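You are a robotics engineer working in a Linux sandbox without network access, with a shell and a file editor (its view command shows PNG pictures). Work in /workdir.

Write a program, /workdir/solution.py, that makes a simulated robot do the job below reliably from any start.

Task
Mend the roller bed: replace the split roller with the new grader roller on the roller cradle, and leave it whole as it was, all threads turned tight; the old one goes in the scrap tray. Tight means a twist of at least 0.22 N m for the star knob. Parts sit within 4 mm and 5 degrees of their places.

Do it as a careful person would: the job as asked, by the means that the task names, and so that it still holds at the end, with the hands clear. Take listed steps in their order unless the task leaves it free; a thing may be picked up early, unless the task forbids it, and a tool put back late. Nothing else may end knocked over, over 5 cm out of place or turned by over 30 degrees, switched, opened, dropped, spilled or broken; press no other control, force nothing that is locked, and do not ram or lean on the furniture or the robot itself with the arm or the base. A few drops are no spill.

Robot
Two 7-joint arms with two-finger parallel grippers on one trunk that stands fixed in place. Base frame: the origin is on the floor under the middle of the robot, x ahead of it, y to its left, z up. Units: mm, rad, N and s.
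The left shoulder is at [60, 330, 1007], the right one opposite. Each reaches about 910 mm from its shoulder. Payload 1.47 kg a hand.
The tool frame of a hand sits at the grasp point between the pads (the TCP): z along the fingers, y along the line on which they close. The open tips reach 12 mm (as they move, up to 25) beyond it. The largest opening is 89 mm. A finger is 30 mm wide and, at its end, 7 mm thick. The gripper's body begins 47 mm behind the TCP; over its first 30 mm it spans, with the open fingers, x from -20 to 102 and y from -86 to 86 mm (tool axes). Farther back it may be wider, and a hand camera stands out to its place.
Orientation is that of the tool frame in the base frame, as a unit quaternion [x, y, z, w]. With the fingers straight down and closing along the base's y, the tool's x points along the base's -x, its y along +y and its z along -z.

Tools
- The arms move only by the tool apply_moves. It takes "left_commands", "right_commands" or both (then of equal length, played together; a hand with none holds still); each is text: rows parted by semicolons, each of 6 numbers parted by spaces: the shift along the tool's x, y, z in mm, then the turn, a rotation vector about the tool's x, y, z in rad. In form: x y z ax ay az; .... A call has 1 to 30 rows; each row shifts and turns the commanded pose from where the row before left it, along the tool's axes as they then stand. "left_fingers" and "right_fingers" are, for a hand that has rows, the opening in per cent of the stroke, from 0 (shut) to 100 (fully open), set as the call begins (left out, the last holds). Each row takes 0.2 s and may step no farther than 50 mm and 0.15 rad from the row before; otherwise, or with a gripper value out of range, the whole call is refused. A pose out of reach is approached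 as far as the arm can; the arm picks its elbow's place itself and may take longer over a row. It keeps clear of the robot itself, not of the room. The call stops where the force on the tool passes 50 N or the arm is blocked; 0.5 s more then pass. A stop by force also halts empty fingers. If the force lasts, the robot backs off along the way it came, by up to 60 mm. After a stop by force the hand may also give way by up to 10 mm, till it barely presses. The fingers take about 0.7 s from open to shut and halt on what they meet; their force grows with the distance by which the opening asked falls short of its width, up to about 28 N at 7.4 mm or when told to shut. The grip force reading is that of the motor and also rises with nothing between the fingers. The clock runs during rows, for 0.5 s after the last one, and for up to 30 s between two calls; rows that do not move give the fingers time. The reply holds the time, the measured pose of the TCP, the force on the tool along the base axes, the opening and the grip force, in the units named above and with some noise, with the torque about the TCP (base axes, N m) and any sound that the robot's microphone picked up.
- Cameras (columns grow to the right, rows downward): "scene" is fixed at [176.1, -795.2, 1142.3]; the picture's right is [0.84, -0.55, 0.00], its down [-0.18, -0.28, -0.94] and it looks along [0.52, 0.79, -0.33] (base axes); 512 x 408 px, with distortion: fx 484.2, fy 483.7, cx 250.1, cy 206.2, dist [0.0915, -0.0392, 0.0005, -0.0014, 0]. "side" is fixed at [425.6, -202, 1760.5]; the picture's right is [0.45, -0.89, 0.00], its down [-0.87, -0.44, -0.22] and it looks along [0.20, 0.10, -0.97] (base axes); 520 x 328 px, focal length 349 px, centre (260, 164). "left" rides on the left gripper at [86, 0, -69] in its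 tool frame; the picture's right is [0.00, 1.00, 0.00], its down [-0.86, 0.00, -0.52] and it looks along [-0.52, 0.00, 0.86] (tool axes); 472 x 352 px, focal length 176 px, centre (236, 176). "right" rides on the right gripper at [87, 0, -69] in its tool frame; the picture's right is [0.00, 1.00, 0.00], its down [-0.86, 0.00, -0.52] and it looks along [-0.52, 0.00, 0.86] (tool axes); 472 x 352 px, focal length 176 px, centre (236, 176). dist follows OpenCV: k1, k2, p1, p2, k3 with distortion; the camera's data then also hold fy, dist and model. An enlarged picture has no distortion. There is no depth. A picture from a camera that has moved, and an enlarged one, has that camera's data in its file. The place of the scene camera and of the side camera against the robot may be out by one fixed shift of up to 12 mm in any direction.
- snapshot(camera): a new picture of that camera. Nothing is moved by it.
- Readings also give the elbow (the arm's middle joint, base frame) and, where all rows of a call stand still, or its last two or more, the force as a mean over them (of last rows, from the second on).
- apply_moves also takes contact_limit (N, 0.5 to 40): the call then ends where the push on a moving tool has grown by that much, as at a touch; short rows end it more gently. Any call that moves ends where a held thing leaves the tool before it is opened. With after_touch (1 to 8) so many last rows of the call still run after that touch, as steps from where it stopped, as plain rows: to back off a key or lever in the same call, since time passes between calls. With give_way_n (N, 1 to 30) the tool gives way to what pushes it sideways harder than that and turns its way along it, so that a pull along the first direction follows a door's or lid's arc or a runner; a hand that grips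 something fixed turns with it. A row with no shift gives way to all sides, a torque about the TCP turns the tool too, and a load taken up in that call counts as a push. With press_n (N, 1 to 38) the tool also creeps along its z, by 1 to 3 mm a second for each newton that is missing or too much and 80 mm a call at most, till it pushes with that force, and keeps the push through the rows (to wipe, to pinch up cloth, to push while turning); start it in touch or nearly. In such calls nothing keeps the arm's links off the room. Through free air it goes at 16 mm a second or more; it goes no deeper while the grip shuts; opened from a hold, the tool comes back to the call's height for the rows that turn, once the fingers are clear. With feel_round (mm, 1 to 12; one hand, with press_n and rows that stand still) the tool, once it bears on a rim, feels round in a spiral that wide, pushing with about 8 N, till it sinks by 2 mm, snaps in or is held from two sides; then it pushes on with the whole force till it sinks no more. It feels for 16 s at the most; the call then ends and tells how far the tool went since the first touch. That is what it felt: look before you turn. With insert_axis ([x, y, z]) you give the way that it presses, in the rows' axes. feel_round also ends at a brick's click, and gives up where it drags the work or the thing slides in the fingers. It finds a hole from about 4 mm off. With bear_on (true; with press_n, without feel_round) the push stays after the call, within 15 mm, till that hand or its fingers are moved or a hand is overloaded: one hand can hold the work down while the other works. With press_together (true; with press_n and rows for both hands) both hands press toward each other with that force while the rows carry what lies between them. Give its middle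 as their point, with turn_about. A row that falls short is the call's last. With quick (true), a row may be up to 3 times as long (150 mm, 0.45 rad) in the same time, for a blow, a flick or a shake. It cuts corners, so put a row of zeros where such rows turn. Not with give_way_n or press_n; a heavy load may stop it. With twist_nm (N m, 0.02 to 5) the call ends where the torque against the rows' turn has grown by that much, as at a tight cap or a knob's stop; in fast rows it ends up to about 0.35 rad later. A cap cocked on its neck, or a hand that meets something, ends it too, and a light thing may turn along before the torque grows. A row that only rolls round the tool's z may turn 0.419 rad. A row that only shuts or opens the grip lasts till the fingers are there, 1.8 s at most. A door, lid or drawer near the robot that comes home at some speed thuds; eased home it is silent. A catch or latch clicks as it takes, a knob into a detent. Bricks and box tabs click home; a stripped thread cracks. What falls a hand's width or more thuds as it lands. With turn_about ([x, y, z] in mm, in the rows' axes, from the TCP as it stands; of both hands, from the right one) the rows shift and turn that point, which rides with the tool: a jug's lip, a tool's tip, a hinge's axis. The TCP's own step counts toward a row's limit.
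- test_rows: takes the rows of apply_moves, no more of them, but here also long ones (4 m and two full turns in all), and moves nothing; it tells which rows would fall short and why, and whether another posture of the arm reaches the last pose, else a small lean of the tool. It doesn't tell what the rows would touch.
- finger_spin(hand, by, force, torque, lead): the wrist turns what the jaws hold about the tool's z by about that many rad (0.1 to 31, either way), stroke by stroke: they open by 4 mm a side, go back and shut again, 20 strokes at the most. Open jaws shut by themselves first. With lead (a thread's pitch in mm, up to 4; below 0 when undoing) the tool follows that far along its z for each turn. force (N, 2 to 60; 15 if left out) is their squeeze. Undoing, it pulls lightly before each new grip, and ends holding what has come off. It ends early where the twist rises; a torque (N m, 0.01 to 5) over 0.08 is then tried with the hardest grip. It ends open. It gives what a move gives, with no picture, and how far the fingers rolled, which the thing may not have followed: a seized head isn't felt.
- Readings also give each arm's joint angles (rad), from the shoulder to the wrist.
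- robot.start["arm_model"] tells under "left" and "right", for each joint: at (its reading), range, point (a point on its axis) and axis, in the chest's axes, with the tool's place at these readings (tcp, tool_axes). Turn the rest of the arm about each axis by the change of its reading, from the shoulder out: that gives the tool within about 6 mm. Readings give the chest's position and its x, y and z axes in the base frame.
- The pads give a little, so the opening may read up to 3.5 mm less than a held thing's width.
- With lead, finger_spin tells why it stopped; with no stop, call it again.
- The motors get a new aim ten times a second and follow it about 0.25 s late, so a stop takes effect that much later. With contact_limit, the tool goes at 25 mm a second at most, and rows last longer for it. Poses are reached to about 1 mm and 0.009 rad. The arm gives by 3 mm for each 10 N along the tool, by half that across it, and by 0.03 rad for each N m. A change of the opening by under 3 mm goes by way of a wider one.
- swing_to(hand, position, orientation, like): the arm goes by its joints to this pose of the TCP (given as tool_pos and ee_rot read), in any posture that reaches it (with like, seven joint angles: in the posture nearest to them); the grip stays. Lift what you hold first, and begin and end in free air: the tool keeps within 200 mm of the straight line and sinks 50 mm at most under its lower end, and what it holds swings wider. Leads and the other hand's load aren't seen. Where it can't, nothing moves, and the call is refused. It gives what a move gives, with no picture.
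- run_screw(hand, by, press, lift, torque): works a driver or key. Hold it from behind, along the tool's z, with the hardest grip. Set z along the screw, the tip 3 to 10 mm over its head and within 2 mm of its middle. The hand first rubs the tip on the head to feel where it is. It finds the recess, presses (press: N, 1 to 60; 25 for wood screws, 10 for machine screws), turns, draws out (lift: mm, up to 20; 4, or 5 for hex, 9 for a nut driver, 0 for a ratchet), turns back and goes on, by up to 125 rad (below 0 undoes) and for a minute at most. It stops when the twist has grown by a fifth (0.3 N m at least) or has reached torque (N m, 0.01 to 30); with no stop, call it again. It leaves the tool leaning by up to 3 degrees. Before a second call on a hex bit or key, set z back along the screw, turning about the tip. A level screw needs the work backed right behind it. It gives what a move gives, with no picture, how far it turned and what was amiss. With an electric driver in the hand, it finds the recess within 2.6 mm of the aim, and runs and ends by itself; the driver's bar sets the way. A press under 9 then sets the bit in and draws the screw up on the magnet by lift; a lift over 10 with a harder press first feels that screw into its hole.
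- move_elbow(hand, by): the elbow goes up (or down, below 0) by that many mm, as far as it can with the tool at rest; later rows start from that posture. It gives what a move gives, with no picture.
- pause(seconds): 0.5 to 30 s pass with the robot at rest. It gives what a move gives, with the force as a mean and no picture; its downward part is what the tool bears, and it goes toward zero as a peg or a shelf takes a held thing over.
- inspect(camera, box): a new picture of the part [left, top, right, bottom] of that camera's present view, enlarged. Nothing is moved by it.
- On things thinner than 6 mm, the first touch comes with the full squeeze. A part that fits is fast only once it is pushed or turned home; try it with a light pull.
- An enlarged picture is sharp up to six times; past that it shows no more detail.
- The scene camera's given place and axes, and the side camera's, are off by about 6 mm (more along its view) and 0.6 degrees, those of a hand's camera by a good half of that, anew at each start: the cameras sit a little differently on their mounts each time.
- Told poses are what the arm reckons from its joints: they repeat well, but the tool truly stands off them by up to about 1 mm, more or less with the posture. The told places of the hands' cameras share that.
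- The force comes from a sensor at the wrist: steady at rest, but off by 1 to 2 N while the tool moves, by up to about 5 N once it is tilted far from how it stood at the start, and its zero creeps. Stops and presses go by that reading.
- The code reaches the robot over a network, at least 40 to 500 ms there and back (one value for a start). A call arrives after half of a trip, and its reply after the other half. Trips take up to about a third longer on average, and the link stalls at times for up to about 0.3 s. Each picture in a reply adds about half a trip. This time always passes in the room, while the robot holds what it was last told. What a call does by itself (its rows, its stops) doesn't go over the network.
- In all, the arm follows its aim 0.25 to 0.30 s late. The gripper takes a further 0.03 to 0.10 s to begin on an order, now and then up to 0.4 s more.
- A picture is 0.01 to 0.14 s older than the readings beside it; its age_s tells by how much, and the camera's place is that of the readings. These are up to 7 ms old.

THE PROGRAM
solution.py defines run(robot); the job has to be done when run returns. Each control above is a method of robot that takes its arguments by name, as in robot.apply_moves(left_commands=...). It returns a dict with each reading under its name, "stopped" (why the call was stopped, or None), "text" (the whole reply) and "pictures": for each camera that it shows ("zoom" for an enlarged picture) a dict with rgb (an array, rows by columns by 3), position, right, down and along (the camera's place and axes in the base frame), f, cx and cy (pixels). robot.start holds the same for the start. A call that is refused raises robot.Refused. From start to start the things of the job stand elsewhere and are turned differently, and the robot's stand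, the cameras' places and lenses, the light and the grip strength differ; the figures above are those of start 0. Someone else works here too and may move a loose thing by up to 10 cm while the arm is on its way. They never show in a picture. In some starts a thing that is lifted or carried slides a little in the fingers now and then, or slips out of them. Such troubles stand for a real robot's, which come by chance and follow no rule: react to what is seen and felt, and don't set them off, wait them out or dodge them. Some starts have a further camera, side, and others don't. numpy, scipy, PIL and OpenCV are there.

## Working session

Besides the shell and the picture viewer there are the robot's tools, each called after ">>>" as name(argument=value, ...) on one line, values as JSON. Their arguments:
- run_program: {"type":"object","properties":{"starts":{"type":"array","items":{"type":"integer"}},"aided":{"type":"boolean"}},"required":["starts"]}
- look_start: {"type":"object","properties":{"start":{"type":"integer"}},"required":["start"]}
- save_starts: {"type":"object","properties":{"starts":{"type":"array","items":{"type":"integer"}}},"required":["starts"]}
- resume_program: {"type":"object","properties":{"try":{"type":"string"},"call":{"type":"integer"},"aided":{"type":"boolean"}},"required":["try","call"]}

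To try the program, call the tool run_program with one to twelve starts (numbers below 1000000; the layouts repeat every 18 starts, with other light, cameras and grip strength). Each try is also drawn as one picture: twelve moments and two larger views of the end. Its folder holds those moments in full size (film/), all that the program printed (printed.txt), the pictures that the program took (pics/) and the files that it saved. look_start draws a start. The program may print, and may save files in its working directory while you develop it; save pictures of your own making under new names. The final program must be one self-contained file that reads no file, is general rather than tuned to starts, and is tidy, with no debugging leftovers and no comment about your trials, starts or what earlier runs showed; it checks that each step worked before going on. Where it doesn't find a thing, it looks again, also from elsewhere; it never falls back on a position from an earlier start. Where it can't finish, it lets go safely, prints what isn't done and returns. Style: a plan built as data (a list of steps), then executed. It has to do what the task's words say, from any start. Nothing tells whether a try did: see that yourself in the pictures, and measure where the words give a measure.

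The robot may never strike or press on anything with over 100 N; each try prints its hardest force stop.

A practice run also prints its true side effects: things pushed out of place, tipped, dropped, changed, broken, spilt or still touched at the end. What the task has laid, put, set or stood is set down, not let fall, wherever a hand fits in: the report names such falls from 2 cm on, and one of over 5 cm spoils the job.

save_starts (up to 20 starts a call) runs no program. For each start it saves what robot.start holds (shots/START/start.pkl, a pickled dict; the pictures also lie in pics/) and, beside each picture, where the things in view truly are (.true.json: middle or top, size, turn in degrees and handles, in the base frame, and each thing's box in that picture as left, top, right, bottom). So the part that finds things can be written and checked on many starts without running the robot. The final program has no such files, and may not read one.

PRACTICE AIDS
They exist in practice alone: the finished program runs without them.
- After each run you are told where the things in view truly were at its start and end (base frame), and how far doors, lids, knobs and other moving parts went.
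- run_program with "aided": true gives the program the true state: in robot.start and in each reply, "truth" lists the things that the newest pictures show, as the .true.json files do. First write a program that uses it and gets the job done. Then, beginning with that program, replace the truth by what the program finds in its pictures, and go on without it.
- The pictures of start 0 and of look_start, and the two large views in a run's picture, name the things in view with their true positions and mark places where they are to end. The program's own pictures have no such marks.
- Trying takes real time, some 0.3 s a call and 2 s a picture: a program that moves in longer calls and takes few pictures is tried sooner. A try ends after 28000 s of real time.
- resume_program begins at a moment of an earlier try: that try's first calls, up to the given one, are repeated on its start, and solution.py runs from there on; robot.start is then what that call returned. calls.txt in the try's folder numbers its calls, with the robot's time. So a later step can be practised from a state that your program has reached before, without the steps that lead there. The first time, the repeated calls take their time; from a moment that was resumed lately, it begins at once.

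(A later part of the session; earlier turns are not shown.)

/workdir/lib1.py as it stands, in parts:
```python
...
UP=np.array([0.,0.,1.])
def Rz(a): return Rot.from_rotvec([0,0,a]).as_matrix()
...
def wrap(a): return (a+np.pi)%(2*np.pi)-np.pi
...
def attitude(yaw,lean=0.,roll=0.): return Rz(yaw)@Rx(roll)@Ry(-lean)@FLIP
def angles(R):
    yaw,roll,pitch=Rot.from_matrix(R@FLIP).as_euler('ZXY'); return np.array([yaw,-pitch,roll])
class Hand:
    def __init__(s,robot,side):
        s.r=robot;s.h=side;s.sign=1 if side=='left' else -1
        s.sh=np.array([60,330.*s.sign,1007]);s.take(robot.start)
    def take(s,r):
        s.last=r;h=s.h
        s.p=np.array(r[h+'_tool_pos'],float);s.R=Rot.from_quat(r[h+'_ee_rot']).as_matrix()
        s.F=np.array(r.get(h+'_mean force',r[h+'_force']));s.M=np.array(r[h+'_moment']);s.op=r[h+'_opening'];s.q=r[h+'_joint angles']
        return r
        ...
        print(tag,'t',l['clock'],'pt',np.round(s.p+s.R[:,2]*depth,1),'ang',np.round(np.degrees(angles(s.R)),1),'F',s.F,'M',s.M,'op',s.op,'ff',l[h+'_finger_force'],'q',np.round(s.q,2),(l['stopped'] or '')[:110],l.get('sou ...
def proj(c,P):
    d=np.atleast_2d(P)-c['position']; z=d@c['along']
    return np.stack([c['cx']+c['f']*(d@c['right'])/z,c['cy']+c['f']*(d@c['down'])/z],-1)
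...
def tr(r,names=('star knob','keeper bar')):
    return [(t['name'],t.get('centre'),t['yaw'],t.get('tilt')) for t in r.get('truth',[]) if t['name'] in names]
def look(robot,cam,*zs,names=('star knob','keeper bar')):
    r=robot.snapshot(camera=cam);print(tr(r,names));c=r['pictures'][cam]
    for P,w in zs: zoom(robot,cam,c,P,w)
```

View /workdir/view/a.png

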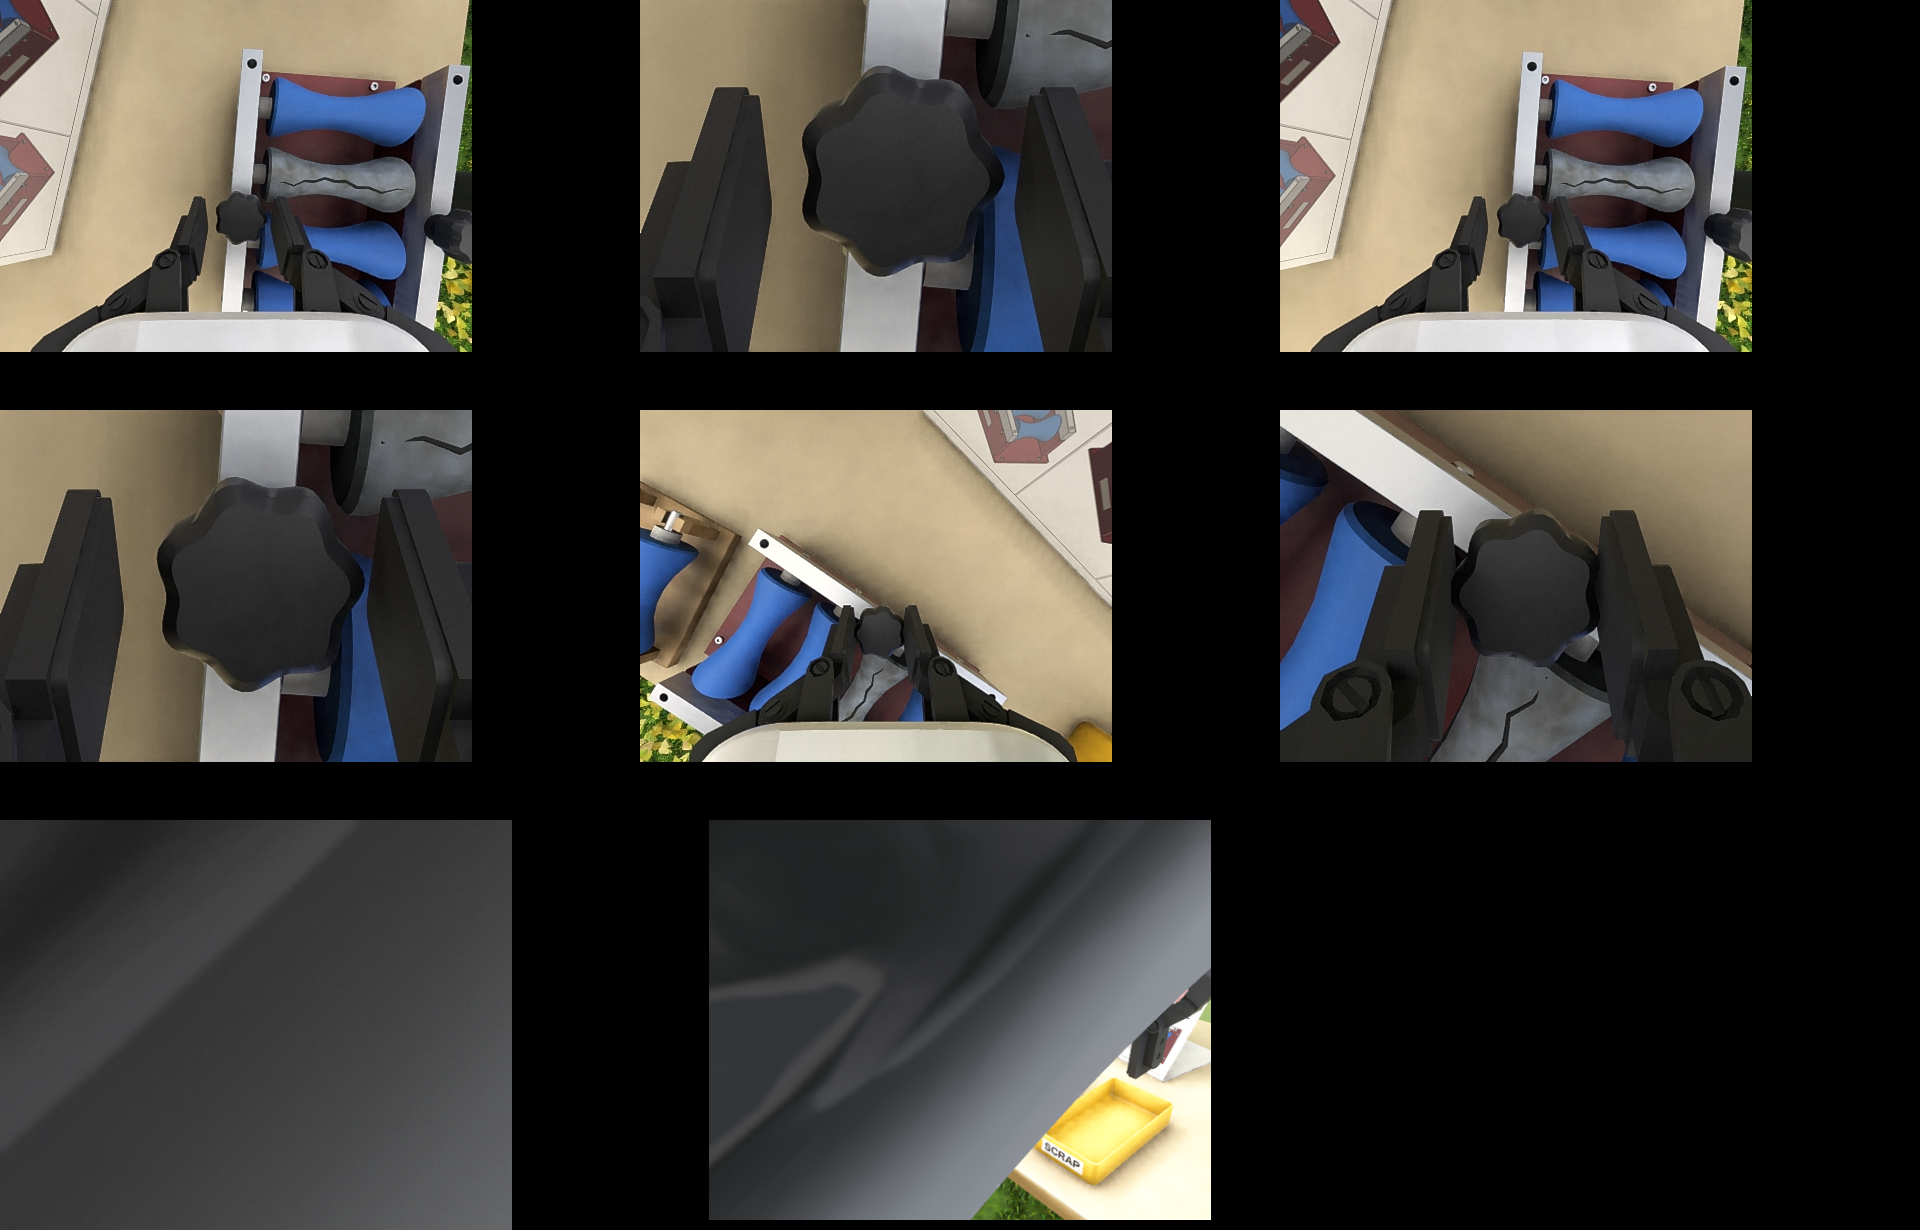

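```bash
cd /workdir; python3 - <<'E'
s=open('lib1.py').read()
a=s.index('class Hand');b=s.index('def proj')
new='''np.set_printoptions(suppress=True,precision=2,linewidth=200)
def turn_between(A,B): return Rot.from_matrix(A.T@B).as_rotvec()
class Hand:
    def __init__(s,robot,side):
        s.r=robot;s.h=side;s.sign=1 if side=='left' else -1
        s.sh=np.array([60,330.*s.sign,1007]);s.take(robot.start);s.sync()
    def sync(s): s.cp=s.p.copy();s.cR=s.R.copy()
    def take(s,r):
        s.last=r;h=s.h
        s.p=np.array(r[h+'_tool_pos'],float);s.R=Rot.from_quat(r[h+'_ee_rot']).as_matrix()
        s.F=np.array(r.get(h+'_mean force',r[h+'_force']));s.M=np.array(r[h+'_moment']);s.op=r[h+'_opening'];s.q=r[h+'_joint angles']
        return r
    def stretch(s,p,R):
        z=R[:,2];c=p-246.8*z-s.sh;a=c@z
        return math.hypot(a,np.linalg.norm(c-a*z)-76)
    def radial(s,p): return math.atan2(p[1]-s.sh[1],p[0]-s.sh[0])
    def play(s,poses,fingers=None,still=0,wait=0,**kw):
        poses=[(s.cp,s.cR)]*wait+list(poses)
        poses+=[poses[-1] if poses else (s.cp,s.cR)]*still
        for k in range(0,len(poses),30):
            part=[(s.cp,s.cR)]+poses[k:k+30]
            rows=[np.r_[a[1].T@(b[0]-a[0]),turn_between(a[1],b[1])] for a,b in zip(part,part[1:])]
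            a={s.h+'_commands':';'.join(' '.join('%.5f'%v for v in r) for r in rows)}
            if fingers is not None: a[s.h+'_fingers']=float(np.clip(fingers/0.888,0,100))
            r=s.take(s.r.apply_moves(**a,**kw))
            if r['stopped']:
                way=[(a[0]+(b[0]-a[0])*t,a[1]@Rot.from_rotvec(row[3:]*t).as_matrix()) for a,b,row in zip(part,part[1:],rows) for t in np.linspace(0,1,21)]
                s.cp,s.cR=min(way,key=lambda w:np.sum((w[0]-s.p)**2)+1e4*np.sum(turn_between(w[1],s.R)**2))
                return r['stopped']
            s.cp,s.cR=part[-1]
    def go(s,p,ang=None,step=45,astep=0.14,**kw):
        p=np.array(p,float);a0=angles(s.cR)
        rad=s.radial(s.cp);a0[0]=rad+s.sign*s.q[6]+wrap(a0[0]-rad-s.sign*s.q[6])
        a1=a0.copy() if ang is None else np.array(list(ang)+[0]*(3-len(ang)),float)
        if ang is not None: a1[0]=s.radial(p)+wrap(a1[0]-s.radial(p))
        n=int(max(1,np.ceil(np.linalg.norm(p-s.cp)/step),np.ceil(np.linalg.norm(a1-a0)*1.05/astep)))
        return s.play([(s.cp+(p-s.cp)*t,attitude(*(a0+(a1-a0)*t))) for t in np.arange(1,n+1)/n],**kw)
    def shift(s,d,step=45,**kw):
        d=np.array(d,float);n=int(max(1,np.ceil(np.linalg.norm(d)/step)))
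        return s.play([(s.cp+d*t,s.cR) for t in np.arange(1,n+1)/n],**kw)
    def grip(s,w,still=1): return s.play([],fingers=w,still=still)
    def swivel(s,C,by,rise,astep,**kw):
        n=int(np.ceil(abs(by)/astep))
        return s.play([(C+Rz(by*t)@(s.cp-C)+UP*rise*t,Rz(by*t)@s.cR) for t in np.arange(1,n+1)/n],**kw)
    def show(s,tag='',depth=0):
        l=s.last;h=s.h
        print(tag,'t',l['clock'],'p',np.round(s.p+s.R[:,2]*depth,1),'e',np.round(s.p-s.cp,1),'ang',np.round(np.degrees(angles(s.R)),1),'F',s.F,'M',s.M,'op',s.op,'ff',l[h+'_finger_force'],'q4',s.q[3],'q7',s.q[6],(l['stopped'] or '')[:110],*[(k,v) for k,v in l.items() if 'sound' in k or 'hear' in k])
'''
open('lib1.py','w').write(s[:a]+new+s[b:])
E
cat > main.py <<'E'
def run(robot):
    L=Hand(robot,'left');R=Hand(robot,'right')
    ang=(-np.pi/2,np.radians(35))
    L.go([600,150,1000],ang);L.show()
    L.go([730,150,900],ang,still=2);L.show()
    for x in (750,760,765,770,775,780,785,790):
        L.go([x,150,900],ang,step=5);L.show('%d %.0f'%(x,L.stretch(L.cp,L.cR)))
        L.play([],still=5);L.show('     ')
        if x in (770,775,780):
            L.shift([0,0,-30],step=5);L.show('   down')
            L.shift([0,0,30],step=5);L.show('   up')
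    L.go([700,150,900],ang,step=25,still=3);L.show()
    for i in range(8):
        L.shift([0.5,0,0]);L.show('tiny')
    for i in range(8):
        L.shift([0,0,-0.5]);L.show('tiny')
    L.go([600,150,950],(-2.5,0),still=2);L.show()
    L.swivel(L.cp,4.8,0,1.2,quick=True);L.show('spin')
    L.swivel(L.cp,-4.8,0,0.8,quick=True);L.show('spin')
    L.swivel(L.cp,4.8,0,0.41);L.show('spin')
    L.swivel(L.cp,-4.8,0,0.41,wait=1,fingers=40);L.show('spin')
E
cat lib1.py main.py > solution.py
```

```text
(no output)
```

>>> run_program(starts=[14], aided=true)

```text
start 14: the program crashed; ended at 57 s after 43 calls; force stops 0; side effects: none; picture: runs/007_start14/film.png
truly, at the start (base frame, mm): grader roller middle [670.0, 90.0, 785.0], turned -90.0 degrees; grader roller middle [670.0, 30.0, 785.0], turned -90.0 degrees; grader roller middle [636.0, 204.0, 785.0], turned -84.0 degrees; grader roller middle [670.0, -90.0, 785.0], turned -90.0 degrees; keeper bar middle [592.0, 0.0, 800.0], turned -90.0 degrees; keeper bar middle [748.0, 0.0, 800.0], turned -90.0 degrees; star knob middle [592.0, 0.0, 822.0], turned -90.0 degrees; star knob middle [748.0, 0.0, 822.0], turned -90.0 degrees; split roller middle [670.0, -30.0, 785.0], turned -90.0 degrees; scrap tray top [670.0, -340.0, 744.0], turned -90.0 degrees; roller cradle middle [632.0, 245.0, 765.0], turned -84.0 degrees; scrap tray middle [670.0, -340.0, 760.0], turned -90.0 degrees
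truly, at the end (base frame, mm): grader roller middle [670.0, 90.0, 785.0], turned -90.0 degrees; grader roller middle [670.0, 30.0, 785.0], turned -90.0 degrees; grader roller middle [636.0, 204.0, 785.0], turned -84.0 degrees; grader roller middle [670.0, -90.0, 785.0], turned -90.0 degrees; keeper bar middle [592.0, 0.0, 800.0], turned -90.0 degrees; keeper bar middle [748.0, 0.0, 800.0], turned -90.0 degrees; star knob middle [592.0, 0.0, 822.0], turned -90.0 degrees; star knob middle [748.0, 0.0, 822.0], turned -90.0 degrees; split roller middle [670.0, -30.0, 785.0], turned -90.0 degrees; scrap tray top [670.0, -340.0, 744.0], turned -90.0 degrees; roller cradle middle [632.0, 245.0, 765.0], turned -84.0 degrees; scrap tray middle [670.0, -340.0, 760.0], turned -90.0 degrees
98.8] e [-7.5  0.5 -1.2] ang [-89.7  35.2   0.3] F [ 1.9 -0.6  0.9] M [ 0.15  0.25 -0.18] op 88.7 ff 0.2 q4 1.415 q7 -1.511 
tiny t 48.7 p [696.6 150.5 898.8] e [-7.4  0.5 -0.7] ang [-89.7  35.2   0.3] F [ 2.  -0.6  0.9] M [ 0.15  0.25 -0.19] op 88.7 ff 0.0 q4 1.415 q7 -1.511 
tiny t 49.5 p [696.6 150.4 897.9] e [-7.4  0.4 -1.1] ang [-89.7  35.2   0.3] F [ 2.  -0.7  0.8] M [ 0.17  0.25 -0.19] op 88.7 ff 0.1 q4 1.417 q7 -1.511 
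tiny t 50.3 p [696.5 150.3 897.8] e [-7.5  0.3 -0.7] ang [-89.7  35.2   0.3] F [ 1.9 -0.6  1. ] M [ 0.17  0.25 -0.18] op 88.7 ff 0.0 q4 1.417 q7 -1.511 
tiny t 51.1 p [696.7 150.6 896.9] e [-7.3  0.6 -1.1] ang [-89.7  35.2   0.3] F [ 1.9 -0.6  0.8] M [ 0.15  0.24 -0.18] op 88.7 ff 0.0 q4 1.417 q7 -1.511 
tiny t 51.9 p [696.6 150.6 896.9] e [-7.4  0.6 -0.6] ang [-89.7  35.2   0.3] F [ 1.9 -0.7  0.9] M [ 0.17  0.25 -0.18] op 88.7 ff 0.0 q4 1.417 q7 -1.511 
tiny t 52.7 p [696.8 150.6 895.9] e [-7.2  0.6 -1.1] ang [-89.7  35.2   0.3] F [ 1.9 -0.5  1.1] M [ 0.16  0.25 -0.19] op 88.7 ff 0.1 q4 1.419 q7 -1.513 
tiny t 53.5 p [696.8 150.6 895.9] e [-7.2  0.6 -0.6] ang [-89.7  35.2   0.3] F [ 2.  -0.4  1. ] M [ 0.15  0.26 -0.19] op 88.7 ff 0.1 q4 1.419 q7 -1.513 
tiny t 54.3 p [696.7 150.6 895. ] e [-7.3  0.6 -1. ] ang [-89.7  35.2   0.3] F [ 1.7 -0.5  1. ] M [ 0.16  0.23 -0.17] op 88.7 ff 0.2 q4 1.419 q7 -1.513 
 t 57.1 p [592.1 150.  948.4] e [-7.9  0.  -1.6] ang [-143.2   -0.1    0.1] F [ 0.06  0.07 -0.11] M [-0.04 -0.01  0.  ] op 88.7 ff 0.1 q4 1.677 q7 -1.965 
Traceback (most recent call last):
  File "solution.py", line 89, in run
    L.swivel(L.cp,4.8,0,1.2,quick=True);L.show('spin')
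    ~~~~~~~~^^^^^^^^^^^^^^^^^^^^^^^^^^^
  File "solution.py", line 55, in swivel
    return s.play([(C+Rz(by*t)@(s.cp-C)+UP*rise*t,Rz(by*t)@s.cR) for t in np.arange(1,n+1)/n],**kw)
           ~~~~~~^^^^^^^^^^^^^^^^^^^^^^^^^^^^^^^^^^^^^^^^^^^^^^^^^^^^^^^^^^^^^^^^^^^^^^^^^^^^^^^^^^
  File "solution.py", line 36, in play
    r=s.take(s.r.apply_moves(**a,**kw))
             ~~~~~~~~~~~~~~~^^^^^^^^^^
Refused: row 1 steps farther than a row can; nothing moved
```

```bash
cd /workdir; cat runs/007*/printed.txt
```

```text
 t 3.4 p [ 600.6  150.4 1000.4] e [0.6 0.4 0.4] ang [-90.1  34.9   0. ] F [ 2.1 -0.3  1. ] M [ 0.12  0.27 -0.19] op 88.7 ff 0.0 q4 1.726 q7 -1.794 
 t 5.2 p [729.5 150.2 900.3] e [-0.5  0.2  0.3] ang [-90.2  34.9   0. ] F [ 2.69 -0.36  0.72] M [ 0.2   0.24 -0.18] op 88.7 ff 0.0 q4 1.119 q7 -1.822 
750 622 t 6.6 p [749.9 150.2 900. ] e [-0.1  0.2  0. ] ang [-90.2  34.9   0. ] F [ 1.8 -0.5  1.2] M [ 0.16  0.23 -0.16] op 88.7 ff 0.1 q4 0.934 q7 -1.77 
      t 8.2 p [749.9 150.2 899.9] e [-0.1  0.2 -0.1] ang [-90.2  34.9   0. ] F [ 1.78 -0.61  0.85] M [ 0.14  0.23 -0.17] op 88.7 ff 0.1 q4 0.934 q7 -1.77 
760 632 t 9.2 p [759.5 149.8 900.4] e [-0.5 -0.2  0.4] ang [-90.1  34.8   0.1] F [ 2.  -0.5  0.7] M [ 0.13  0.25 -0.19] op 88.7 ff 0.0 q4 0.815 q7 -1.733 
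      t 10.8 p [759.5 149.8 900.3] e [-0.5 -0.2  0.3] ang [-90.2  34.9   0.1] F [ 1.82 -0.57  0.76] M [ 0.13  0.22 -0.17] op 88.7 ff 0.1 q4 0.819 q7 -1.735 
765 637 t 11.6 p [764.9 150.1 899.9] e [-0.1  0.1 -0.1] ang [-90.2  34.9   0.1] F [ 1.7 -0.7  0.9] M [ 0.17  0.23 -0.17] op 88.7 ff 0.1 q4 0.74 q7 -1.712 
      t 13.2 p [764.8 150.  899.7] e [-0.2  0.  -0.3] ang [-90.2  34.9   0.1] F [ 1.85 -0.59  0.79] M [ 0.15  0.25 -0.19] op 88.7 ff 0.0 q4 0.744 q7 -1.712 
770 642 t 14.0 p [769.8 149.7 900.3] e [-0.2 -0.3  0.3] ang [-90.2  34.9   0.1] F [ 2.1 -0.3  1. ] M [ 0.12  0.26 -0.19] op 88.7 ff 0.2 q4 0.653 q7 -1.684 
      t 15.7 p [769.7 149.9 900.1] e [-0.3 -0.1  0.1] ang [-90.2  34.9   0.1] F [ 1.84 -0.52  0.8 ] M [ 0.12  0.25 -0.18] op 88.7 ff 0.1 q4 0.654 q7 -1.684 
   down t 17.4 p [769.6 150.  869.8] e [-0.4  0.  -0.2] ang [-90.2  34.9   0.1] F [ 1.7 -0.6  1.4] M [ 0.2   0.21 -0.16] op 88.7 ff 0.1 q4 0.724 q7 -1.731 
   up t 19.3 p [770.2 150.4 899.5] e [ 0.2  0.4 -0.5] ang [-90.1  34.9   0. ] F [ 1.9 -0.5  0.7] M [ 0.12  0.25 -0.18] op 88.7 ff 0.0 q4 0.648 q7 -1.681 
775 647 t 20.2 p [774.9 150.  900.5] e [-0.1  0.   0.5] ang [-90.   34.9   0.2] F [ 1.9 -0.3  0.7] M [ 0.1   0.25 -0.18] op 88.7 ff 0.1 q4 0.511 q7 -1.639 
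      t 21.8 p [774.8 149.9 900.3] e [-0.2 -0.1  0.3] ang [-90.1  34.9   0. ] F [ 1.95 -0.46  0.82] M [ 0.14  0.24 -0.18] op 88.7 ff 0.1 q4 0.513 q7 -1.639 
   down t 23.6 p [775.2 149.9 869.6] e [ 0.2 -0.1 -0.4] ang [-90.1  34.9   0. ] F [ 1.8 -0.3  1.1] M [ 0.13  0.23 -0.17] op 88.7 ff 0.1 q4 0.613 q7 -1.695 
   up t 25.4 p [774.9 149.9 900.2] e [-0.1 -0.1  0.2] ang [-90.   34.9   0.2] F [ 1.7 -0.7  0.4] M [ 0.14  0.22 -0.17] op 88.7 ff 0.0 q4 0.52 q7 -1.639 
780 652 t 27.6 p [778.1 149.9 899.3] e [-1.9 -0.1 -0.7] ang [-89.9  34.9   0.3] F [ 1.9 -0.7  0.9] M [ 0.17  0.25 -0.19] op 88.7 ff 0.0 q4 0.473 q7 -1.489 
      t 29.4 p [778.2 150.  899.3] e [-1.8  0.  -0.7] ang [-89.9  34.9   0.3] F [ 1.9  -0.53  0.99] M [ 0.16  0.24 -0.18] op 88.7 ff 0.0 q4 0.473 q7 -1.491 
   down t 31.3 p [780.1 150.3 870.1] e [0.1 0.3 0.1] ang [-90.1  34.9   0. ] F [ 1.7 -0.8  0.9] M [ 0.19  0.21 -0.17] op 88.7 ff 0.0 q4 0.506 q7 -1.484 
   up t 33.4 p [777.6 150.7 899.3] e [-2.4  0.7 -0.7] ang [-90.   34.9   0.2] F [ 1.8 -0.8  1.1] M [ 0.19  0.24 -0.18] op 88.7 ff 0.0 q4 0.33 q7 -1.456 
785 656 t 34.2 p [777.6 150.6 899.3] e [-7.4  0.6 -0.7] ang [-90.   34.9   0.2] F [ 2.  -0.7  0.9] M [ 0.16  0.26 -0.19] op 88.7 ff 0.0 q4 0.33 q7 -1.456 
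      t 35.8 p [777.6 150.6 899.3] e [-7.4  0.6 -0.7] ang [-90.   34.9   0.2] F [ 1.87 -0.67  0.96] M [ 0.16  0.26 -0.19] op 88.7 ff 0.0 q4 0.33 q7 -1.456 
790 661 t 37.6 p [780.  150.6 899.4] e [-10.    0.6  -0.6] ang [-89.8  35.3   0.5] F [ 1.8 -0.3  0.7] M [ 0.1   0.23 -0.18] op 88.7 ff 0.1 q4 0.396 q7 -1.457 
      t 39.3 p [780.3 151.1 899.6] e [-9.7  1.1 -0.4] ang [-89.7  35.2   0.5] F [ 1.92 -0.56  0.94] M [ 0.17  0.24 -0.18] op 88.7 ff 0.1 q4 0.394 q7 -1.457 
 t 41.4 p [692.3 150.2 899.1] e [-7.7  0.2 -0.9] ang [-89.7  35.2   0.3] F [ 1.81 -0.64  0.88] M [ 0.14  0.26 -0.19] op 88.7 ff 0.1 q4 1.442 q7 -1.513 
tiny t 42.2 p [693.8 150.2 899. ] e [-6.7  0.2 -1. ] ang [-89.7  35.2   0.3] F [ 2.1 -0.7  1.1] M [ 0.18  0.26 -0.2 ] op 88.7 ff 0.1 q4 1.433 q7 -1.513 
tiny t 43.0 p [693.7 150.2 899. ] e [-7.3  0.2 -1. ] ang [-89.7  35.2   0.3] F [ 2.  -0.7  1. ] M [ 0.17  0.25 -0.19] op 88.7 ff 0.1 q4 1.433 q7 -1.513 
tiny t 43.8 p [693.8 150.2 899. ] e [-7.7  0.2 -1. ] ang [-89.7  35.2   0.3] F [ 1.9 -0.5  1. ] M [ 0.16  0.25 -0.18] op 88.7 ff 0.1 q4 1.433 q7 -1.513 
tiny t 44.6 p [694.6 149.6 899.2] e [-7.4 -0.4 -0.8] ang [-89.7  35.2   0.3] F [ 1.9 -0.7  0.8] M [ 0.15  0.25 -0.18] op 88.7 ff 0.1 q4 1.428 q7 -1.511 
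tiny t 45.4 p [695.3 150.4 898.9] e [-7.2  0.4 -1.1] ang [-89.7  35.2   0.3] F [ 1.9 -0.5  0.8] M [ 0.14  0.23 -0.18] op 88.7 ff 0.0 q4 1.424 q7 -1.511 
tiny t 46.2 p [695.9 149.4 898.9] e [-7.1 -0.6 -1.1] ang [-89.7  35.2   0.3] F [ 1.9 -0.7  0.8] M [ 0.16  0.24 -0.18] op 88.7 ff 0.0 q4 1.419 q7 -1.51 
tiny t 47.0 p [696.  149.6 898.8] e [-7.5 -0.4 -1.2] ang [-89.7  35.2   0.3] F [ 1.9 -0.6  0.8] M [ 0.14  0.24 -0.19] op 88.7 ff 0.0 q4 1.419 q7 -1.51 
tiny t 47.9 p [696.5 150.5 898.8] e [-7.5  0.5 -1.2] ang [-89.7  35.2   0.3] F [ 1.9 -0.6  0.9] M [ 0.15  0.25 -0.18] op 88.7 ff 0.2 q4 1.415 q7 -1.511 
tiny t 48.7 p [696.6 150.5 898.8] e [-7.4  0.5 -0.7] ang [-89.7  35.2   0.3] F [ 2.  -0.6  0.9] M [ 0.15  0.25 -0.19] op 88.7 ff 0.0 q4 1.415 q7 -1.511 
tiny t 49.5 p [696.6 150.4 897.9] e [-7.4  0.4 -1.1] ang [-89.7  35.2   0.3] F [ 2.  -0.7  0.8] M [ 0.17  0.25 -0.19] op 88.7 ff 0.1 q4 1.417 q7 -1.511 
tiny t 50.3 p [696.5 150.3 897.8] e [-7.5  0.3 -0.7] ang [-89.7  35.2   0.3] F [ 1.9 -0.6  1. ] M [ 0.17  0.25 -0.18] op 88.7 ff 0.0 q4 1.417 q7 -1.511 
tiny t 51.1 p [696.7 150.6 896.9] e [-7.3  0.6 -1.1] ang [-89.7  35.2   0.3] F [ 1.9 -0.6  0.8] M [ 0.15  0.24 -0.18] op 88.7 ff 0.0 q4 1.417 q7 -1.511 
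tiny t 51.9 p [696.6 150.6 896.9] e [-7.4  0.6 -0.6] ang [-89.7  35.2   0.3] F [ 1.9 -0.7  0.9] M [ 0.17  0.25 -0.18] op 88.7 ff 0.0 q4 1.417 q7 -1.511 
tiny t 52.7 p [696.8 150.6 895.9] e [-7.2  0.6 -1.1] ang [-89.7  35.2   0.3] F [ 1.9 -0.5  1.1] M [ 0.16  0.25 -0.19] op 88.7 ff 0.1 q4 1.419 q7 -1.513 
tiny t 53.5 p [696.8 150.6 895.9] e [-7.2  0.6 -0.6] ang [-89.7  35.2   0.3] F [ 2.  -0.4  1. ] M [ 0.15  0.26 -0.19] op 88.7 ff 0.1 q4 1.419 q7 -1.513 
tiny t 54.3 p [696.7 150.6 895. ] e [-7.3  0.6 -1. ] ang [-89.7  35.2   0.3] F [ 1.7 -0.5  1. ] M [ 0.16  0.23 -0.17] op 88.7 ff 0.2 q4 1.419 q7 -1.513 
 t 57.1 p [592.1 150.  948.4] e [-7.9  0.  -1.6] ang [-143.2   -0.1    0.1] F [ 0.06  0.07 -0.11] M [-0.04 -0.01  0.  ] op 88.7 ff 0.1 q4 1.677 q7 -1.965 
Traceback (most recent call last):
  File "solution.py", line 89, in run
    L.swivel(L.cp,4.8,0,1.2,quick=True);L.show('spin')
    ~~~~~~~~^^^^^^^^^^^^^^^^^^^^^^^^^^^
  File "solution.py", line 55, in swivel
    return s.play([(C+Rz(by*t)@(s.cp-C)+UP*rise*t,Rz(by*t)@s.cR) for t in np.arange(1,n+1)/n],**kw)
           ~~~~~~^^^^^^^^^^^^^^^^^^^^^^^^^^^^^^^^^^^^^^^^^^^^^^^^^^^^^^^^^^^^^^^^^^^^^^^^^^^^^^^^^^
  File "solution.py", line 36, in play
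    r=s.take(s.r.apply_moves(**a,**kw))
             ~~~~~~~~~~~~~~~^^^^^^^^^^
Refused: row 1 steps farther than a row can; nothing moved
```

```bash
cd /workdir; cat > main.py <<'E'
D=np.radians
class Lost(Exception): pass
def things(robot,name,cam='side'):
    return [t for t in robot.snapshot(camera=cam)['truth'] if t['name']==name and 'centre' in t]
def tcp(C,ang,depth): return np.array(C,float)-depth*attitude(*ang)[:,2]
def half_range(H,C,lean,lim=636):
    rad=H.radial(C);best=0
    for b in range(10,151,5):
        if max(H.stretch(tcp(C+UP*10,(rad+k*D(b),lean),16),attitude(rad+k*D(b),lean)) for k in(-1,1))>lim: break
        best=b
    return D(best)
def knob_plan(H,C):
    return max(((D(l),half_range(H,C,D(l))) for l in (0,15,20,25,30)),key=lambda a:a[1]-0.8*a[0])
def chk(H,stop,w):
    if stop: H.show('!!stop')
    if H.op<w-4: raise Lost()
def carry(H,p,ang,w,**kw):
    stop=H.go(p,ang,**kw); H.show('  carry'); chk(H,stop,w)
def touch(H,dist,limit=4):
    stop=H.shift([0,0,-dist],step=2.5,contact_limit=limit);return stop
def undo(robot,H,C,park):
    C=np.array(C,float);lean,half=knob_plan(H,C);rad=H.radial(C);print('undo',H.h,np.degrees([lean,half]))
    a0=(rad-half,lean)
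    H.go(tcp(C+UP*60,a0,16),a0,fingers=50);H.go(tcp(C,a0,16),a0,step=15)
    turned=0
    while True:
        H.grip(0);H.show(' shut',16)
        rise=1.25*half/np.pi
        kw=dict(astep=0.41) if lean==0 else dict(astep=0.3,quick=True)
        H.swivel(C,2*half,rise,**kw);C[2]+=rise;turned+=2*half
        if turned>4.6*2*np.pi:
            z0=H.p[2];H.shift([0,0,4],step=2,still=1);H.show(' pull %.2f turns'%(turned/2/np.pi),16)
            if H.p[2]-z0>2.5: break
            H.shift([0,0,-4])
        H.swivel(C,-2*half,0,0.41,quick=lean>0,wait=1,fingers=46)
    carry(H,H.cp+UP*12,None,35)
    a=(H.radial(park),lean)
    carry(H,tcp([park[0],park[1],850],a,16),a,35)
    carry(H,tcp([park[0],park[1],764],a,16),a,35,step=30)
    touch(H,12);H.show(' set',16);H.grip(50);H.shift([0,0,100])
    return lean,half
def redo(robot,H,C,park,lean,half):
    C=np.array(C,float)
    t=min(things(robot,'star knob',H.h),key=lambda t:np.linalg.norm(np.array(t['centre'][:2])-park[:2]));print(t)
    P=np.array(t['centre'][:2]+[758.5]);a=(H.radial(P),lean)
    H.go(tcp(P+UP*100,a,16),a,fingers=50);H.go(tcp(P,a,16),a,step=25,still=1);H.grip(0);H.show(' knob gripped',16)
    rad=H.radial(C);a0=(rad+half,lean)
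    carry(H,H.cp+UP*90,None,35)
    carry(H,tcp(C+UP*16,a0,16),a0,35,still=1)
    print(tr(robot.snapshot(camera=H.h)))
    touch(H,14,4);H.show(' on stud',16)
    look(robot,H.h,(C,160))
    C[2]=(H.cp+16*H.cR[:,2])[2]-1
    H.shift([0,0,-1])
    for i in range(30):
        H.grip(0);M0=H.M[2]
        drop=1.25*half/np.pi
        if C[2]-drop<830.5 or i==0:
            stop=H.swivel(C,-2*half,-drop,0.14,twist_nm=0.3)
        else: stop=H.swivel(C,-2*half,-drop,0.41 if lean==0 else 0.3,quick=lean>0,twist_nm=0.3)
        C[2]-=drop;H.show(' stroke %d M0 %.2f'%(i,M0),16)
        if stop:
            for k in range(6):
                H.swivel(C,-0.02,0,0.02,still=2);H.show('   more',16)
            H.grip(46,3);H.show(' open');break
        if i<2:
            H.shift([0,0,4],step=2,still=1);H.show(' pull',16);H.shift([0,0,-4])
            print(tr(robot.snapshot(camera=H.h)))
        H.swivel(C,2*half,0,0.41,quick=lean>0,wait=1,fingers=46)
    H.shift([0,0,70]);print(tr(robot.snapshot(camera=H.h)))
def bar_tcp(B,ang):
    R=attitude(*ang);lean=ang[1]
    corner=np.array([0,0,25.]) if lean==0 else np.array([-15.,0,25])
    depth=9 if lean==0 else 16
    return np.array(B)+UP*(10-depth)-R@corner
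def bar_plan(H,B):
    yaw=-H.sign*np.pi/2
    for roll in range(0,9):
        for l in (0,30,35,40):
            a=(yaw,D(l),-H.sign*D(roll))
            if H.stretch(bar_tcp(B+UP*35,a),attitude(*a))<(640 if roll==0 else 645): return a
def bar_off(robot,H,B,park):
    B=np.array(B,float);a=bar_plan(H,B);print('bar',H.h,np.degrees(a))
    H.go(bar_tcp(B+UP*60,a)-[20,0,0],a,fingers=24);H.go(bar_tcp(B+UP*22,a),a,still=1)
    H.go(bar_tcp(B,a),a,step=4,contact_limit=6);H.show(' at bar')
    H.grip(0);H.show(' shut')
    for k in range(3):
        stop=H.shift([0,0,12],step=4,contact_limit=18);H.show(' up');chk(H,stop,16)
    look(robot,H.h,(B+UP*40,200))
    b=(0,a[1],0)
    carry(H,H.cp+[-20,0,10],None,16)
    carry(H,bar_tcp([park[0],park[1],850],b),b,16)
    carry(H,bar_tcp([park[0],park[1],756],b),b,16,step=30)
    touch(H,12);H.show(' set');H.grip(28);H.shift([0,0,100])
    return a
def bar_on(robot,H,B,park,a):
    B=np.array(B,float)
    t=min(things(robot,'keeper bar',H.h),key=lambda t:np.linalg.norm(np.array(t['centre'][:2])-park[:2]));print(t)
    P=np.array(t['centre'],float);b=(wrap(2*D(t['yaw']))/2,a[1],0)
    H.go(bar_tcp(P+UP*100,b),b,fingers=28);H.go(bar_tcp(P,b),b,step=25,still=1);H.grip(0);H.show(' bar gripped')
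    carry(H,H.cp+UP*100,None,16)
    carry(H,bar_tcp(B+[-20,0,46],a),a,16)
    carry(H,bar_tcp(B+UP*34,a),a,16,still=1)
    look(robot,H.h,(B+UP*40,200))
    touch(H,38,6);H.show(' bar down; want %.1f'%bar_tcp(B,a)[2])
    H.grip(24);H.shift([0,0,25],step=10);H.shift([-20,0,45]);print(tr(robot.snapshot(camera=H.h)))
def roller_lean(H,*spots):
    for l in range(0,41,5):
        if all(H.stretch(tcp(np.array(P)+UP*70,(y,D(l)),8),attitude(y,D(l)))<636 for P,y in spots): return D(l)
def run(robot):
    L=Hand(robot,'left');R=Hand(robot,'right')
    T=robot.start['truth'];K=sorted(t['centre'] for t in T if t['name']=='star knob')
    O=np.array([(K[0][0]+K[1][0])/2,K[0][1],740.]);print(O)
    far=L if O[1]>=0 else R
    def rest(H): H.go([400,H.sign*290,1050],(H.radial([400,H.sign*290]),0))
    rest(L);rest(R)
    near=R if O[1]<60 else L
    pk=[O+[-125,-330,0] if near is R else O+[-128,60,0],O+[-128,-40,0]]
    if near is R: pk[0]=O+[-60,-450,0]
    pb=[O+[0,-180,0],O+[0,-228,0]]
    k0=undo(robot,near,O+[-78,0,88.5],pk[0])
    if near is not far: rest(near)
    k1=undo(robot,far,O+[78,0,88.5],pk[1])
    if near is not far: rest(far)
    a0=bar_off(robot,near,O+[-78,0,60],pb[0])
    if near is not far: rest(near)
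    a1=bar_off(robot,far,O+[78,0,60],pb[1])
    if far is L: rest(L)
    S=O+[0,-30,45];H=R
    lean=roller_lean(H,(S,0),(O+[0,-340,30],0));a=(0,lean);print('split',np.degrees(lean))
    H.go(tcp(S+UP*90,a,8),a,fingers=42);H.go(tcp(S,a,8),a,step=15,still=1);H.grip(0);H.show(' roller');w=H.op
    carry(H,H.cp+UP*70,None,w,step=15);look(robot,H.h,(S+UP*70,230),names=('split roller','scrap tray'))
    carry(H,tcp(O+[0,-340,115],a,8),a,w)
    P=np.array(things(robot,'scrap tray',H.h)[0]['centre'],float);print(P)
    carry(H,tcp([P[0],P[1],820],a,8),a,w);carry(H,tcp([P[0],P[1],776],a,8),a,w,step=15)
    touch(H,14);H.show(' set',8);H.grip(45);H.shift([0,0,120]);rest(R)
    H=L
    def new():
        t=max(things(robot,'grader roller',H.h),key=lambda t:t['centre'][1]);print(t)
        return np.array(t['centre'],float),D(t['yaw']+90)
    P,y=new();lean=roller_lean(H,(S,0),(P,y));a=(y,lean)
    H.go(tcp(P+UP*90,a,8),a,fingers=50)
    P,y=new();lean=roller_lean(H,(S,0),(P,y));a=(y,lean)
    H.go(tcp(P+UP*60,a,8),a,fingers=50);H.go(tcp(P,a,8),a,step=15,still=1);H.grip(0);H.show(' roller');w=H.op
    carry(H,H.cp+UP*75,None,w,step=15);a=(0,lean)
    carry(H,tcp(S+UP*75,a,8),a,w);carry(H,tcp(S+UP*16,a,8),a,w,step=15,still=1)
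    look(robot,H.h,(S+UP*20,300),names=('grader roller',))
    touch(H,20,6);H.show(' set',8);H.grip(40);H.shift([0,0,110],step=25);look(robot,H.h,names=('grader roller',))
    if far is R: rest(L)
    far.go(tcp(pb[1]+UP*130,(0,0.5),0),(0,0.5));bar_on(robot,far,O+[78,0,60],pb[1],a1)
    if near is not far: rest(far)
    near.go(tcp(pb[0]+UP*130,(0,0.5),0),(0,0.5));bar_on(robot,near,O+[-78,0,60],pb[0],a0)
    if near is not far: rest(near)
    far.go(tcp(pk[1]+UP*150,(0,0.5),0),(0,0.5));redo(robot,far,O+[78,0,88.5],pk[1],*k1)
    if near is not far: rest(far)
    near.go(tcp(pk[0]+UP*150,(0,0.5),0),(0,0.5));redo(robot,near,O+[-78,0,88.5],pk[0],*k0)
    rest(near)
E
cat lib1.py main.py > solution.py
```

```text
(no output)
```

>>> run_program(starts=[14,0], aided=true)

```text
start 14: the program crashed; ended at 308 s after 154 calls; force stops 0; side effects: none; picture: runs/008_start14/film.png
truly, at the start (base frame, mm): grader roller middle [670.0, 90.0, 785.0], turned -90.0 degrees; grader roller middle [670.0, 30.0, 785.0], turned -90.0 degrees; grader roller middle [636.0, 204.0, 785.0], turned -84.0 degrees; grader roller middle [670.0, -90.0, 785.0], turned -90.0 degrees; keeper bar middle [592.0, 0.0, 800.0], turned -90.0 degrees; keeper bar middle [748.0, 0.0, 800.0], turned -90.0 degrees; star knob middle [592.0, 0.0, 822.0], turned -90.0 degrees; star knob middle [748.0, 0.0, 822.0], turned -90.0 degrees; split roller middle [670.0, -30.0, 785.0], turned -90.0 degrees; scrap tray top [670.0, -340.0, 744.0], turned -90.0 degrees; roller cradle middle [632.0, 245.0, 765.0], turned -84.0 degrees; scrap tray middle [670.0, -340.0, 760.0], turned -90.0 degrees
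truly, at the end (base frame, mm): grader roller middle [670.0, 90.0, 785.0], turned -90.0 degrees; grader roller middle [670.0, 30.0, 785.0], turned -90.0 degrees; grader roller middle [636.0, 204.0, 785.0], turned -84.0 degrees; grader roller middle [670.0, -90.0, 785.0], turned -90.0 degrees; keeper bar middle [592.0, 0.0, 800.0], turned -90.0 degrees; keeper bar middle [748.0, 0.0, 800.0], turned -90.0 degrees; star knob middle [610.0, -450.0, 752.0], turned -43.0 degrees; star knob middle [748.0, 0.0, 829.0], turned -1.0 degrees; split roller middle [670.0, -30.0, 785.0], turned -90.0 degrees; scrap tray top [670.0, -340.0, 744.0], turned -90.0 degrees; roller cradle middle [632.0, 245.0, 765.0], turned -84.0 degrees; leaflet middle [1022.0, -137.0, 873.0], turned -101.0 degrees; scrap tray middle [670.0, -340.0, 760.0], turned -90.0 degrees
.1 ff 28.0 q4 0.908 q7 1.234 
 shut t 269.8 p [747.3   3.3 839.8] e [-1.2  3.3  1.7] ang [-84.1  30.2   1. ] F [24.45 -0.52 -4.56] M [ 0.21 -0.31  0.15] op 35.7 ff 27.8 q4 0.955 q7 -1.178 
 pull 8.00 turns t 273.0 p [743.8  -2.6 840.1] e [-4.4 -2.5 -2.5] ang [33.9 30.2 -0.6] F [28.2 -5.2 -6.7] M [-0.05 -0.55 -0.29] op 35.7 ff 27.8 q4 0.916 q7 1.236 
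 shut t 278.6 p [747.3   3.6 840.2] e [-1.2  3.6  1.6] ang [-84.2  30.2   1. ] F [27.96 -1.59 -4.03] M [0.2  0.15 0.17] op 35.7 ff 27.2 q4 0.958 q7 -1.176 
 pull 8.33 turns t 281.8 p [743.7  -2.8 840.2] e [-4.5 -2.7 -2.8] ang [33.8 30.3 -0.6] F [32.8 -7.2 -7.4] M [ 0.03 -0.53 -0.33] op 35.7 ff 27.8 q4 0.929 q7 1.237 
 shut t 286.9 p [746.7   5.6 841. ] e [-1.8  5.5  2.1] ang [-83.9  29.8   1. ] F [24.58  1.01 -3.49] M [0.14 0.08 0.22] op 35.7 ff 27.9 q4 0.962 q7 -1.169 
 pull 8.67 turns t 290.1 p [742.   -3.9 841.3] e [-6.1 -3.8 -2.1] ang [34.  30.2 -0.5] F [25.9 -6.4 -6.9] M [-0.08 -0.55 -0.31] op 35.1 ff 27.7 q4 0.916 q7 1.243 
 shut t 295.7 p [746.6   6.9 841.8] e [-2.   6.8  2.5] ang [-83.6  29.8   1.1] F [23.96  3.15 -2.09] M [0.17 0.17 0.24] op 35.1 ff 28.0 q4 0.979 q7 -1.161 
 pull 9.00 turns t 298.9 p [740.3  -4.8 841.9] e [-7.9 -4.7 -1.9] ang [33.8 30.2 -0.6] F [24.6 -7.6 -6.3] M [ 0.05 -0.31 -0.36] op 35.1 ff 27.8 q4 0.934 q7 1.244 
 shut t 304.0 p [746.4   8.2 844.2] e [-2.2  8.1  4.5] ang [-83.6  29.9   1.4] F [19.43  5.98 -1.58] M [ 0.27 -0.16  0.19] op 33.6 ff 27.9 q4 0.99 q7 -1.164 
 pull 9.33 turns t 307.6 p [733.   -6.3 854. ] e [-15.1  -6.2   9.9] ang [34.4 29.9 -0.5] F [-0.7  0.6 -1.4] M [-0.05 -0.22 -0.03] op 0.0 ff 22.6 q4 0.949 q7 1.248 
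  carry t 308.4 p [726.1 -10.4 879.5] e [-15.3  -5.9   9.5] ang [34.5 29.9 -0.4] F [-0.9  0.5 -1.3] M [-0.07 -0.25 -0.04] op 0.0 ff 22.4 q4 0.937 q7 1.241 
Traceback (most recent call last):
  File "solution.py", line 194, in run
    k1=undo(robot,far,O+[78,0,88.5],pk[1])
  File "solution.py", line 107, in undo
    carry(H,H.cp+UP*12,None,35)
    ~~~~~^^^^^^^^^^^^^^^^^^^^^^
  File "solution.py", line 89, in carry
    stop=H.go(p,ang,**kw); H.show('  carry'); chk(H,stop,w)
                                              ~~~^^^^^^^^^^
  File "solution.py", line 87, in chk
    if H.op<w-4: raise Lost()
                 ^^^^^^^^^^^^
<run_path>.Lost

start 0: the program crashed; ended at 382 s after 183 calls; force stops 0; side effects: grader keeper is still touched; picture: runs/008_start0/film.png
truly, at the start (base frame, mm): grader roller middle [670.0, 40.0, 785.0], turned -90.0 degrees; grader roller middle [670.0, -20.0, 785.0], turned -90.0 degrees; grader roller middle [736.0, 220.0, 785.0], turned -90.0 degrees; grader roller middle [670.0, -140.0, 785.0], turned -90.0 degrees; keeper bar middle [592.0, -50.0, 800.0], turned -90.0 degrees; keeper bar middle [748.0, -50.0, 800.0], turned -90.0 degrees; star knob middle [592.0, -50.0, 822.0], turned -90.0 degrees; star knob middle [748.0, -50.0, 822.0], turned -90.0 degrees; split roller middle [670.0, -80.0, 785.0], turned -90.0 degrees; scrap tray top [670.0, -390.0, 744.0], turned -90.0 degrees; scrap tray middle [670.0, -390.0, 760.0], turned -90.0 degrees
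truly, at the end (base frame, mm): grader roller middle [670.0, 40.0, 785.0], turned -90.0 degrees; grader roller middle [670.0, -21.0, 785.0], turned -90.0 degrees; grader roller middle [669.0, -81.0, 785.0], turned -90.0 degrees; grader roller middle [670.0, -140.0, 785.0], turned -90.0 degrees; keeper bar middle [658.0, -219.0, 750.0], turned 180.0 degrees; keeper bar middle [659.0, -263.0, 837.0], turned -180.0 degrees; star knob middle [611.0, -499.0, 752.0], turned -44.0 degrees; star knob middle [544.0, -77.0, 752.0], turned 39.0 degrees; split roller middle [667.0, -379.0, 769.0], turned 90.0 degrees; scrap tray top [670.0, -390.0, 744.0], turned -90.0 degrees; scrap tray middle [670.0, -390.0, 760.0], turned -90.0 degrees; leaflet middle [966.0, -109.0, 873.0], turned -80.0 degrees
 0.13  0.03] op 29.1 ff 27.4 q4 1.415 q7 0.117 
  carry t 355.6 p [733.8 218.4 866.4] e [-0.8 -1.6 -1.5] ang [-0.3  9.6  0. ] F [ 0.1  0.1 -2.8] M [-0.01  0.01  0.01] op 29.1 ff 28.1 q4 1.374 q7 0.124 
  carry t 358.6 p [668.6 -80.2 867.6] e [-0.  -0.2 -0.3] ang [-0.4  9.8 -0.1] F [ 0.   0.3 -2.4] M [-0.06  0.    0.  ] op 29.1 ff 27.7 q4 0.876 q7 0.616 
  carry t 361.2 p [667.  -81.4 809. ] e [-1.6 -1.4  0.1] ang [-0.4  9.8 -0.1] F [-0.1  0.2 -2.6] M [-0.04 -0.02 -0.01] op 29.1 ff 28.2 q4 0.953 q7 0.628 
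[('grader roller', [670.0, 40.0, 785.0], -90.0, 0), ('grader roller', [670.0, -21.0, 785.0], -90.0, 11), ('grader roller', [668.0, -82.0, 802.0], -90.0, 11), ('grader roller', [670.0, -140.0, 785.0], -90.0, 0)]
 set t 364.4 p [668.7 -80.3 784.9] e [-1.3 -0.3  0. ] ang [-0.2  9.9  0. ] F [-0.1  0.7 -0.8] M [-0.01  0.14  0.02] op 29.1 ff 28.2 q4 0.962 q7 0.63 stopped in row 8 (left hand): the force on the tool changed by as much as was asked; the commanded pose now li
[('grader roller', [670.0, 40.0, 785.0], -90.0, 0), ('grader roller', [670.0, -21.0, 785.0], -90.0, 11), ('grader roller', [669.0, -81.0, 785.0], -90.0, 11), ('grader roller', [670.0, -140.0, 785.0], -90.0, 0)]
{'name': 'keeper bar', 'centre': [659.0, -267.0, 750.0], 'size': [250.0, 16.0, 20.0], 'yaw': 180.0, 'tilt': 0, 'foot_top_z': [740.0, 760.0]}
 bar gripped t 380.3 p [ 663.9 -254.4  785.7] e [ 4.4 12.6 12.5] ang [-0.3 31.2  0.3] F [-1.39 -1.11 14.65] M [ 0.25 -0.07  0.08] op 3.7 ff 21.1 q4 2.142 q7 0.195 
  carry t 382.0 p [ 658.8 -257.7  873. ] e [-0.7  9.3 -0.2] ang [-0.4 30.   0.2] F [-0.1 -0.7 -1.8] M [ 0.07 -0.01  0.07] op 3.1 ff 25.3 q4 2.154 q7 0.194 
Traceback (most recent call last):
  File "solution.py", line 221, in run
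    far.go(tcp(pb[1]+UP*130,(0,0.5),0),(0,0.5));bar_on(robot,far,O+[78,0,60],pb[1],a1)
                                                ~~~~~~^^^^^^^^^^^^^^^^^^^^^^^^^^^^^^^^
  File "solution.py", line 172, in bar_on
    carry(H,H.cp+UP*100,None,16)
    ~~~~~^^^^^^^^^^^^^^^^^^^^^^^
  File "solution.py", line 89, in carry
    stop=H.go(p,ang,**kw); H.show('  carry'); chk(H,stop,w)
                                              ~~~^^^^^^^^^^
  File "solution.py", line 87, in chk
    if H.op<w-4: raise Lost()
                 ^^^^^^^^^^^^
<run_path>.Lost
```

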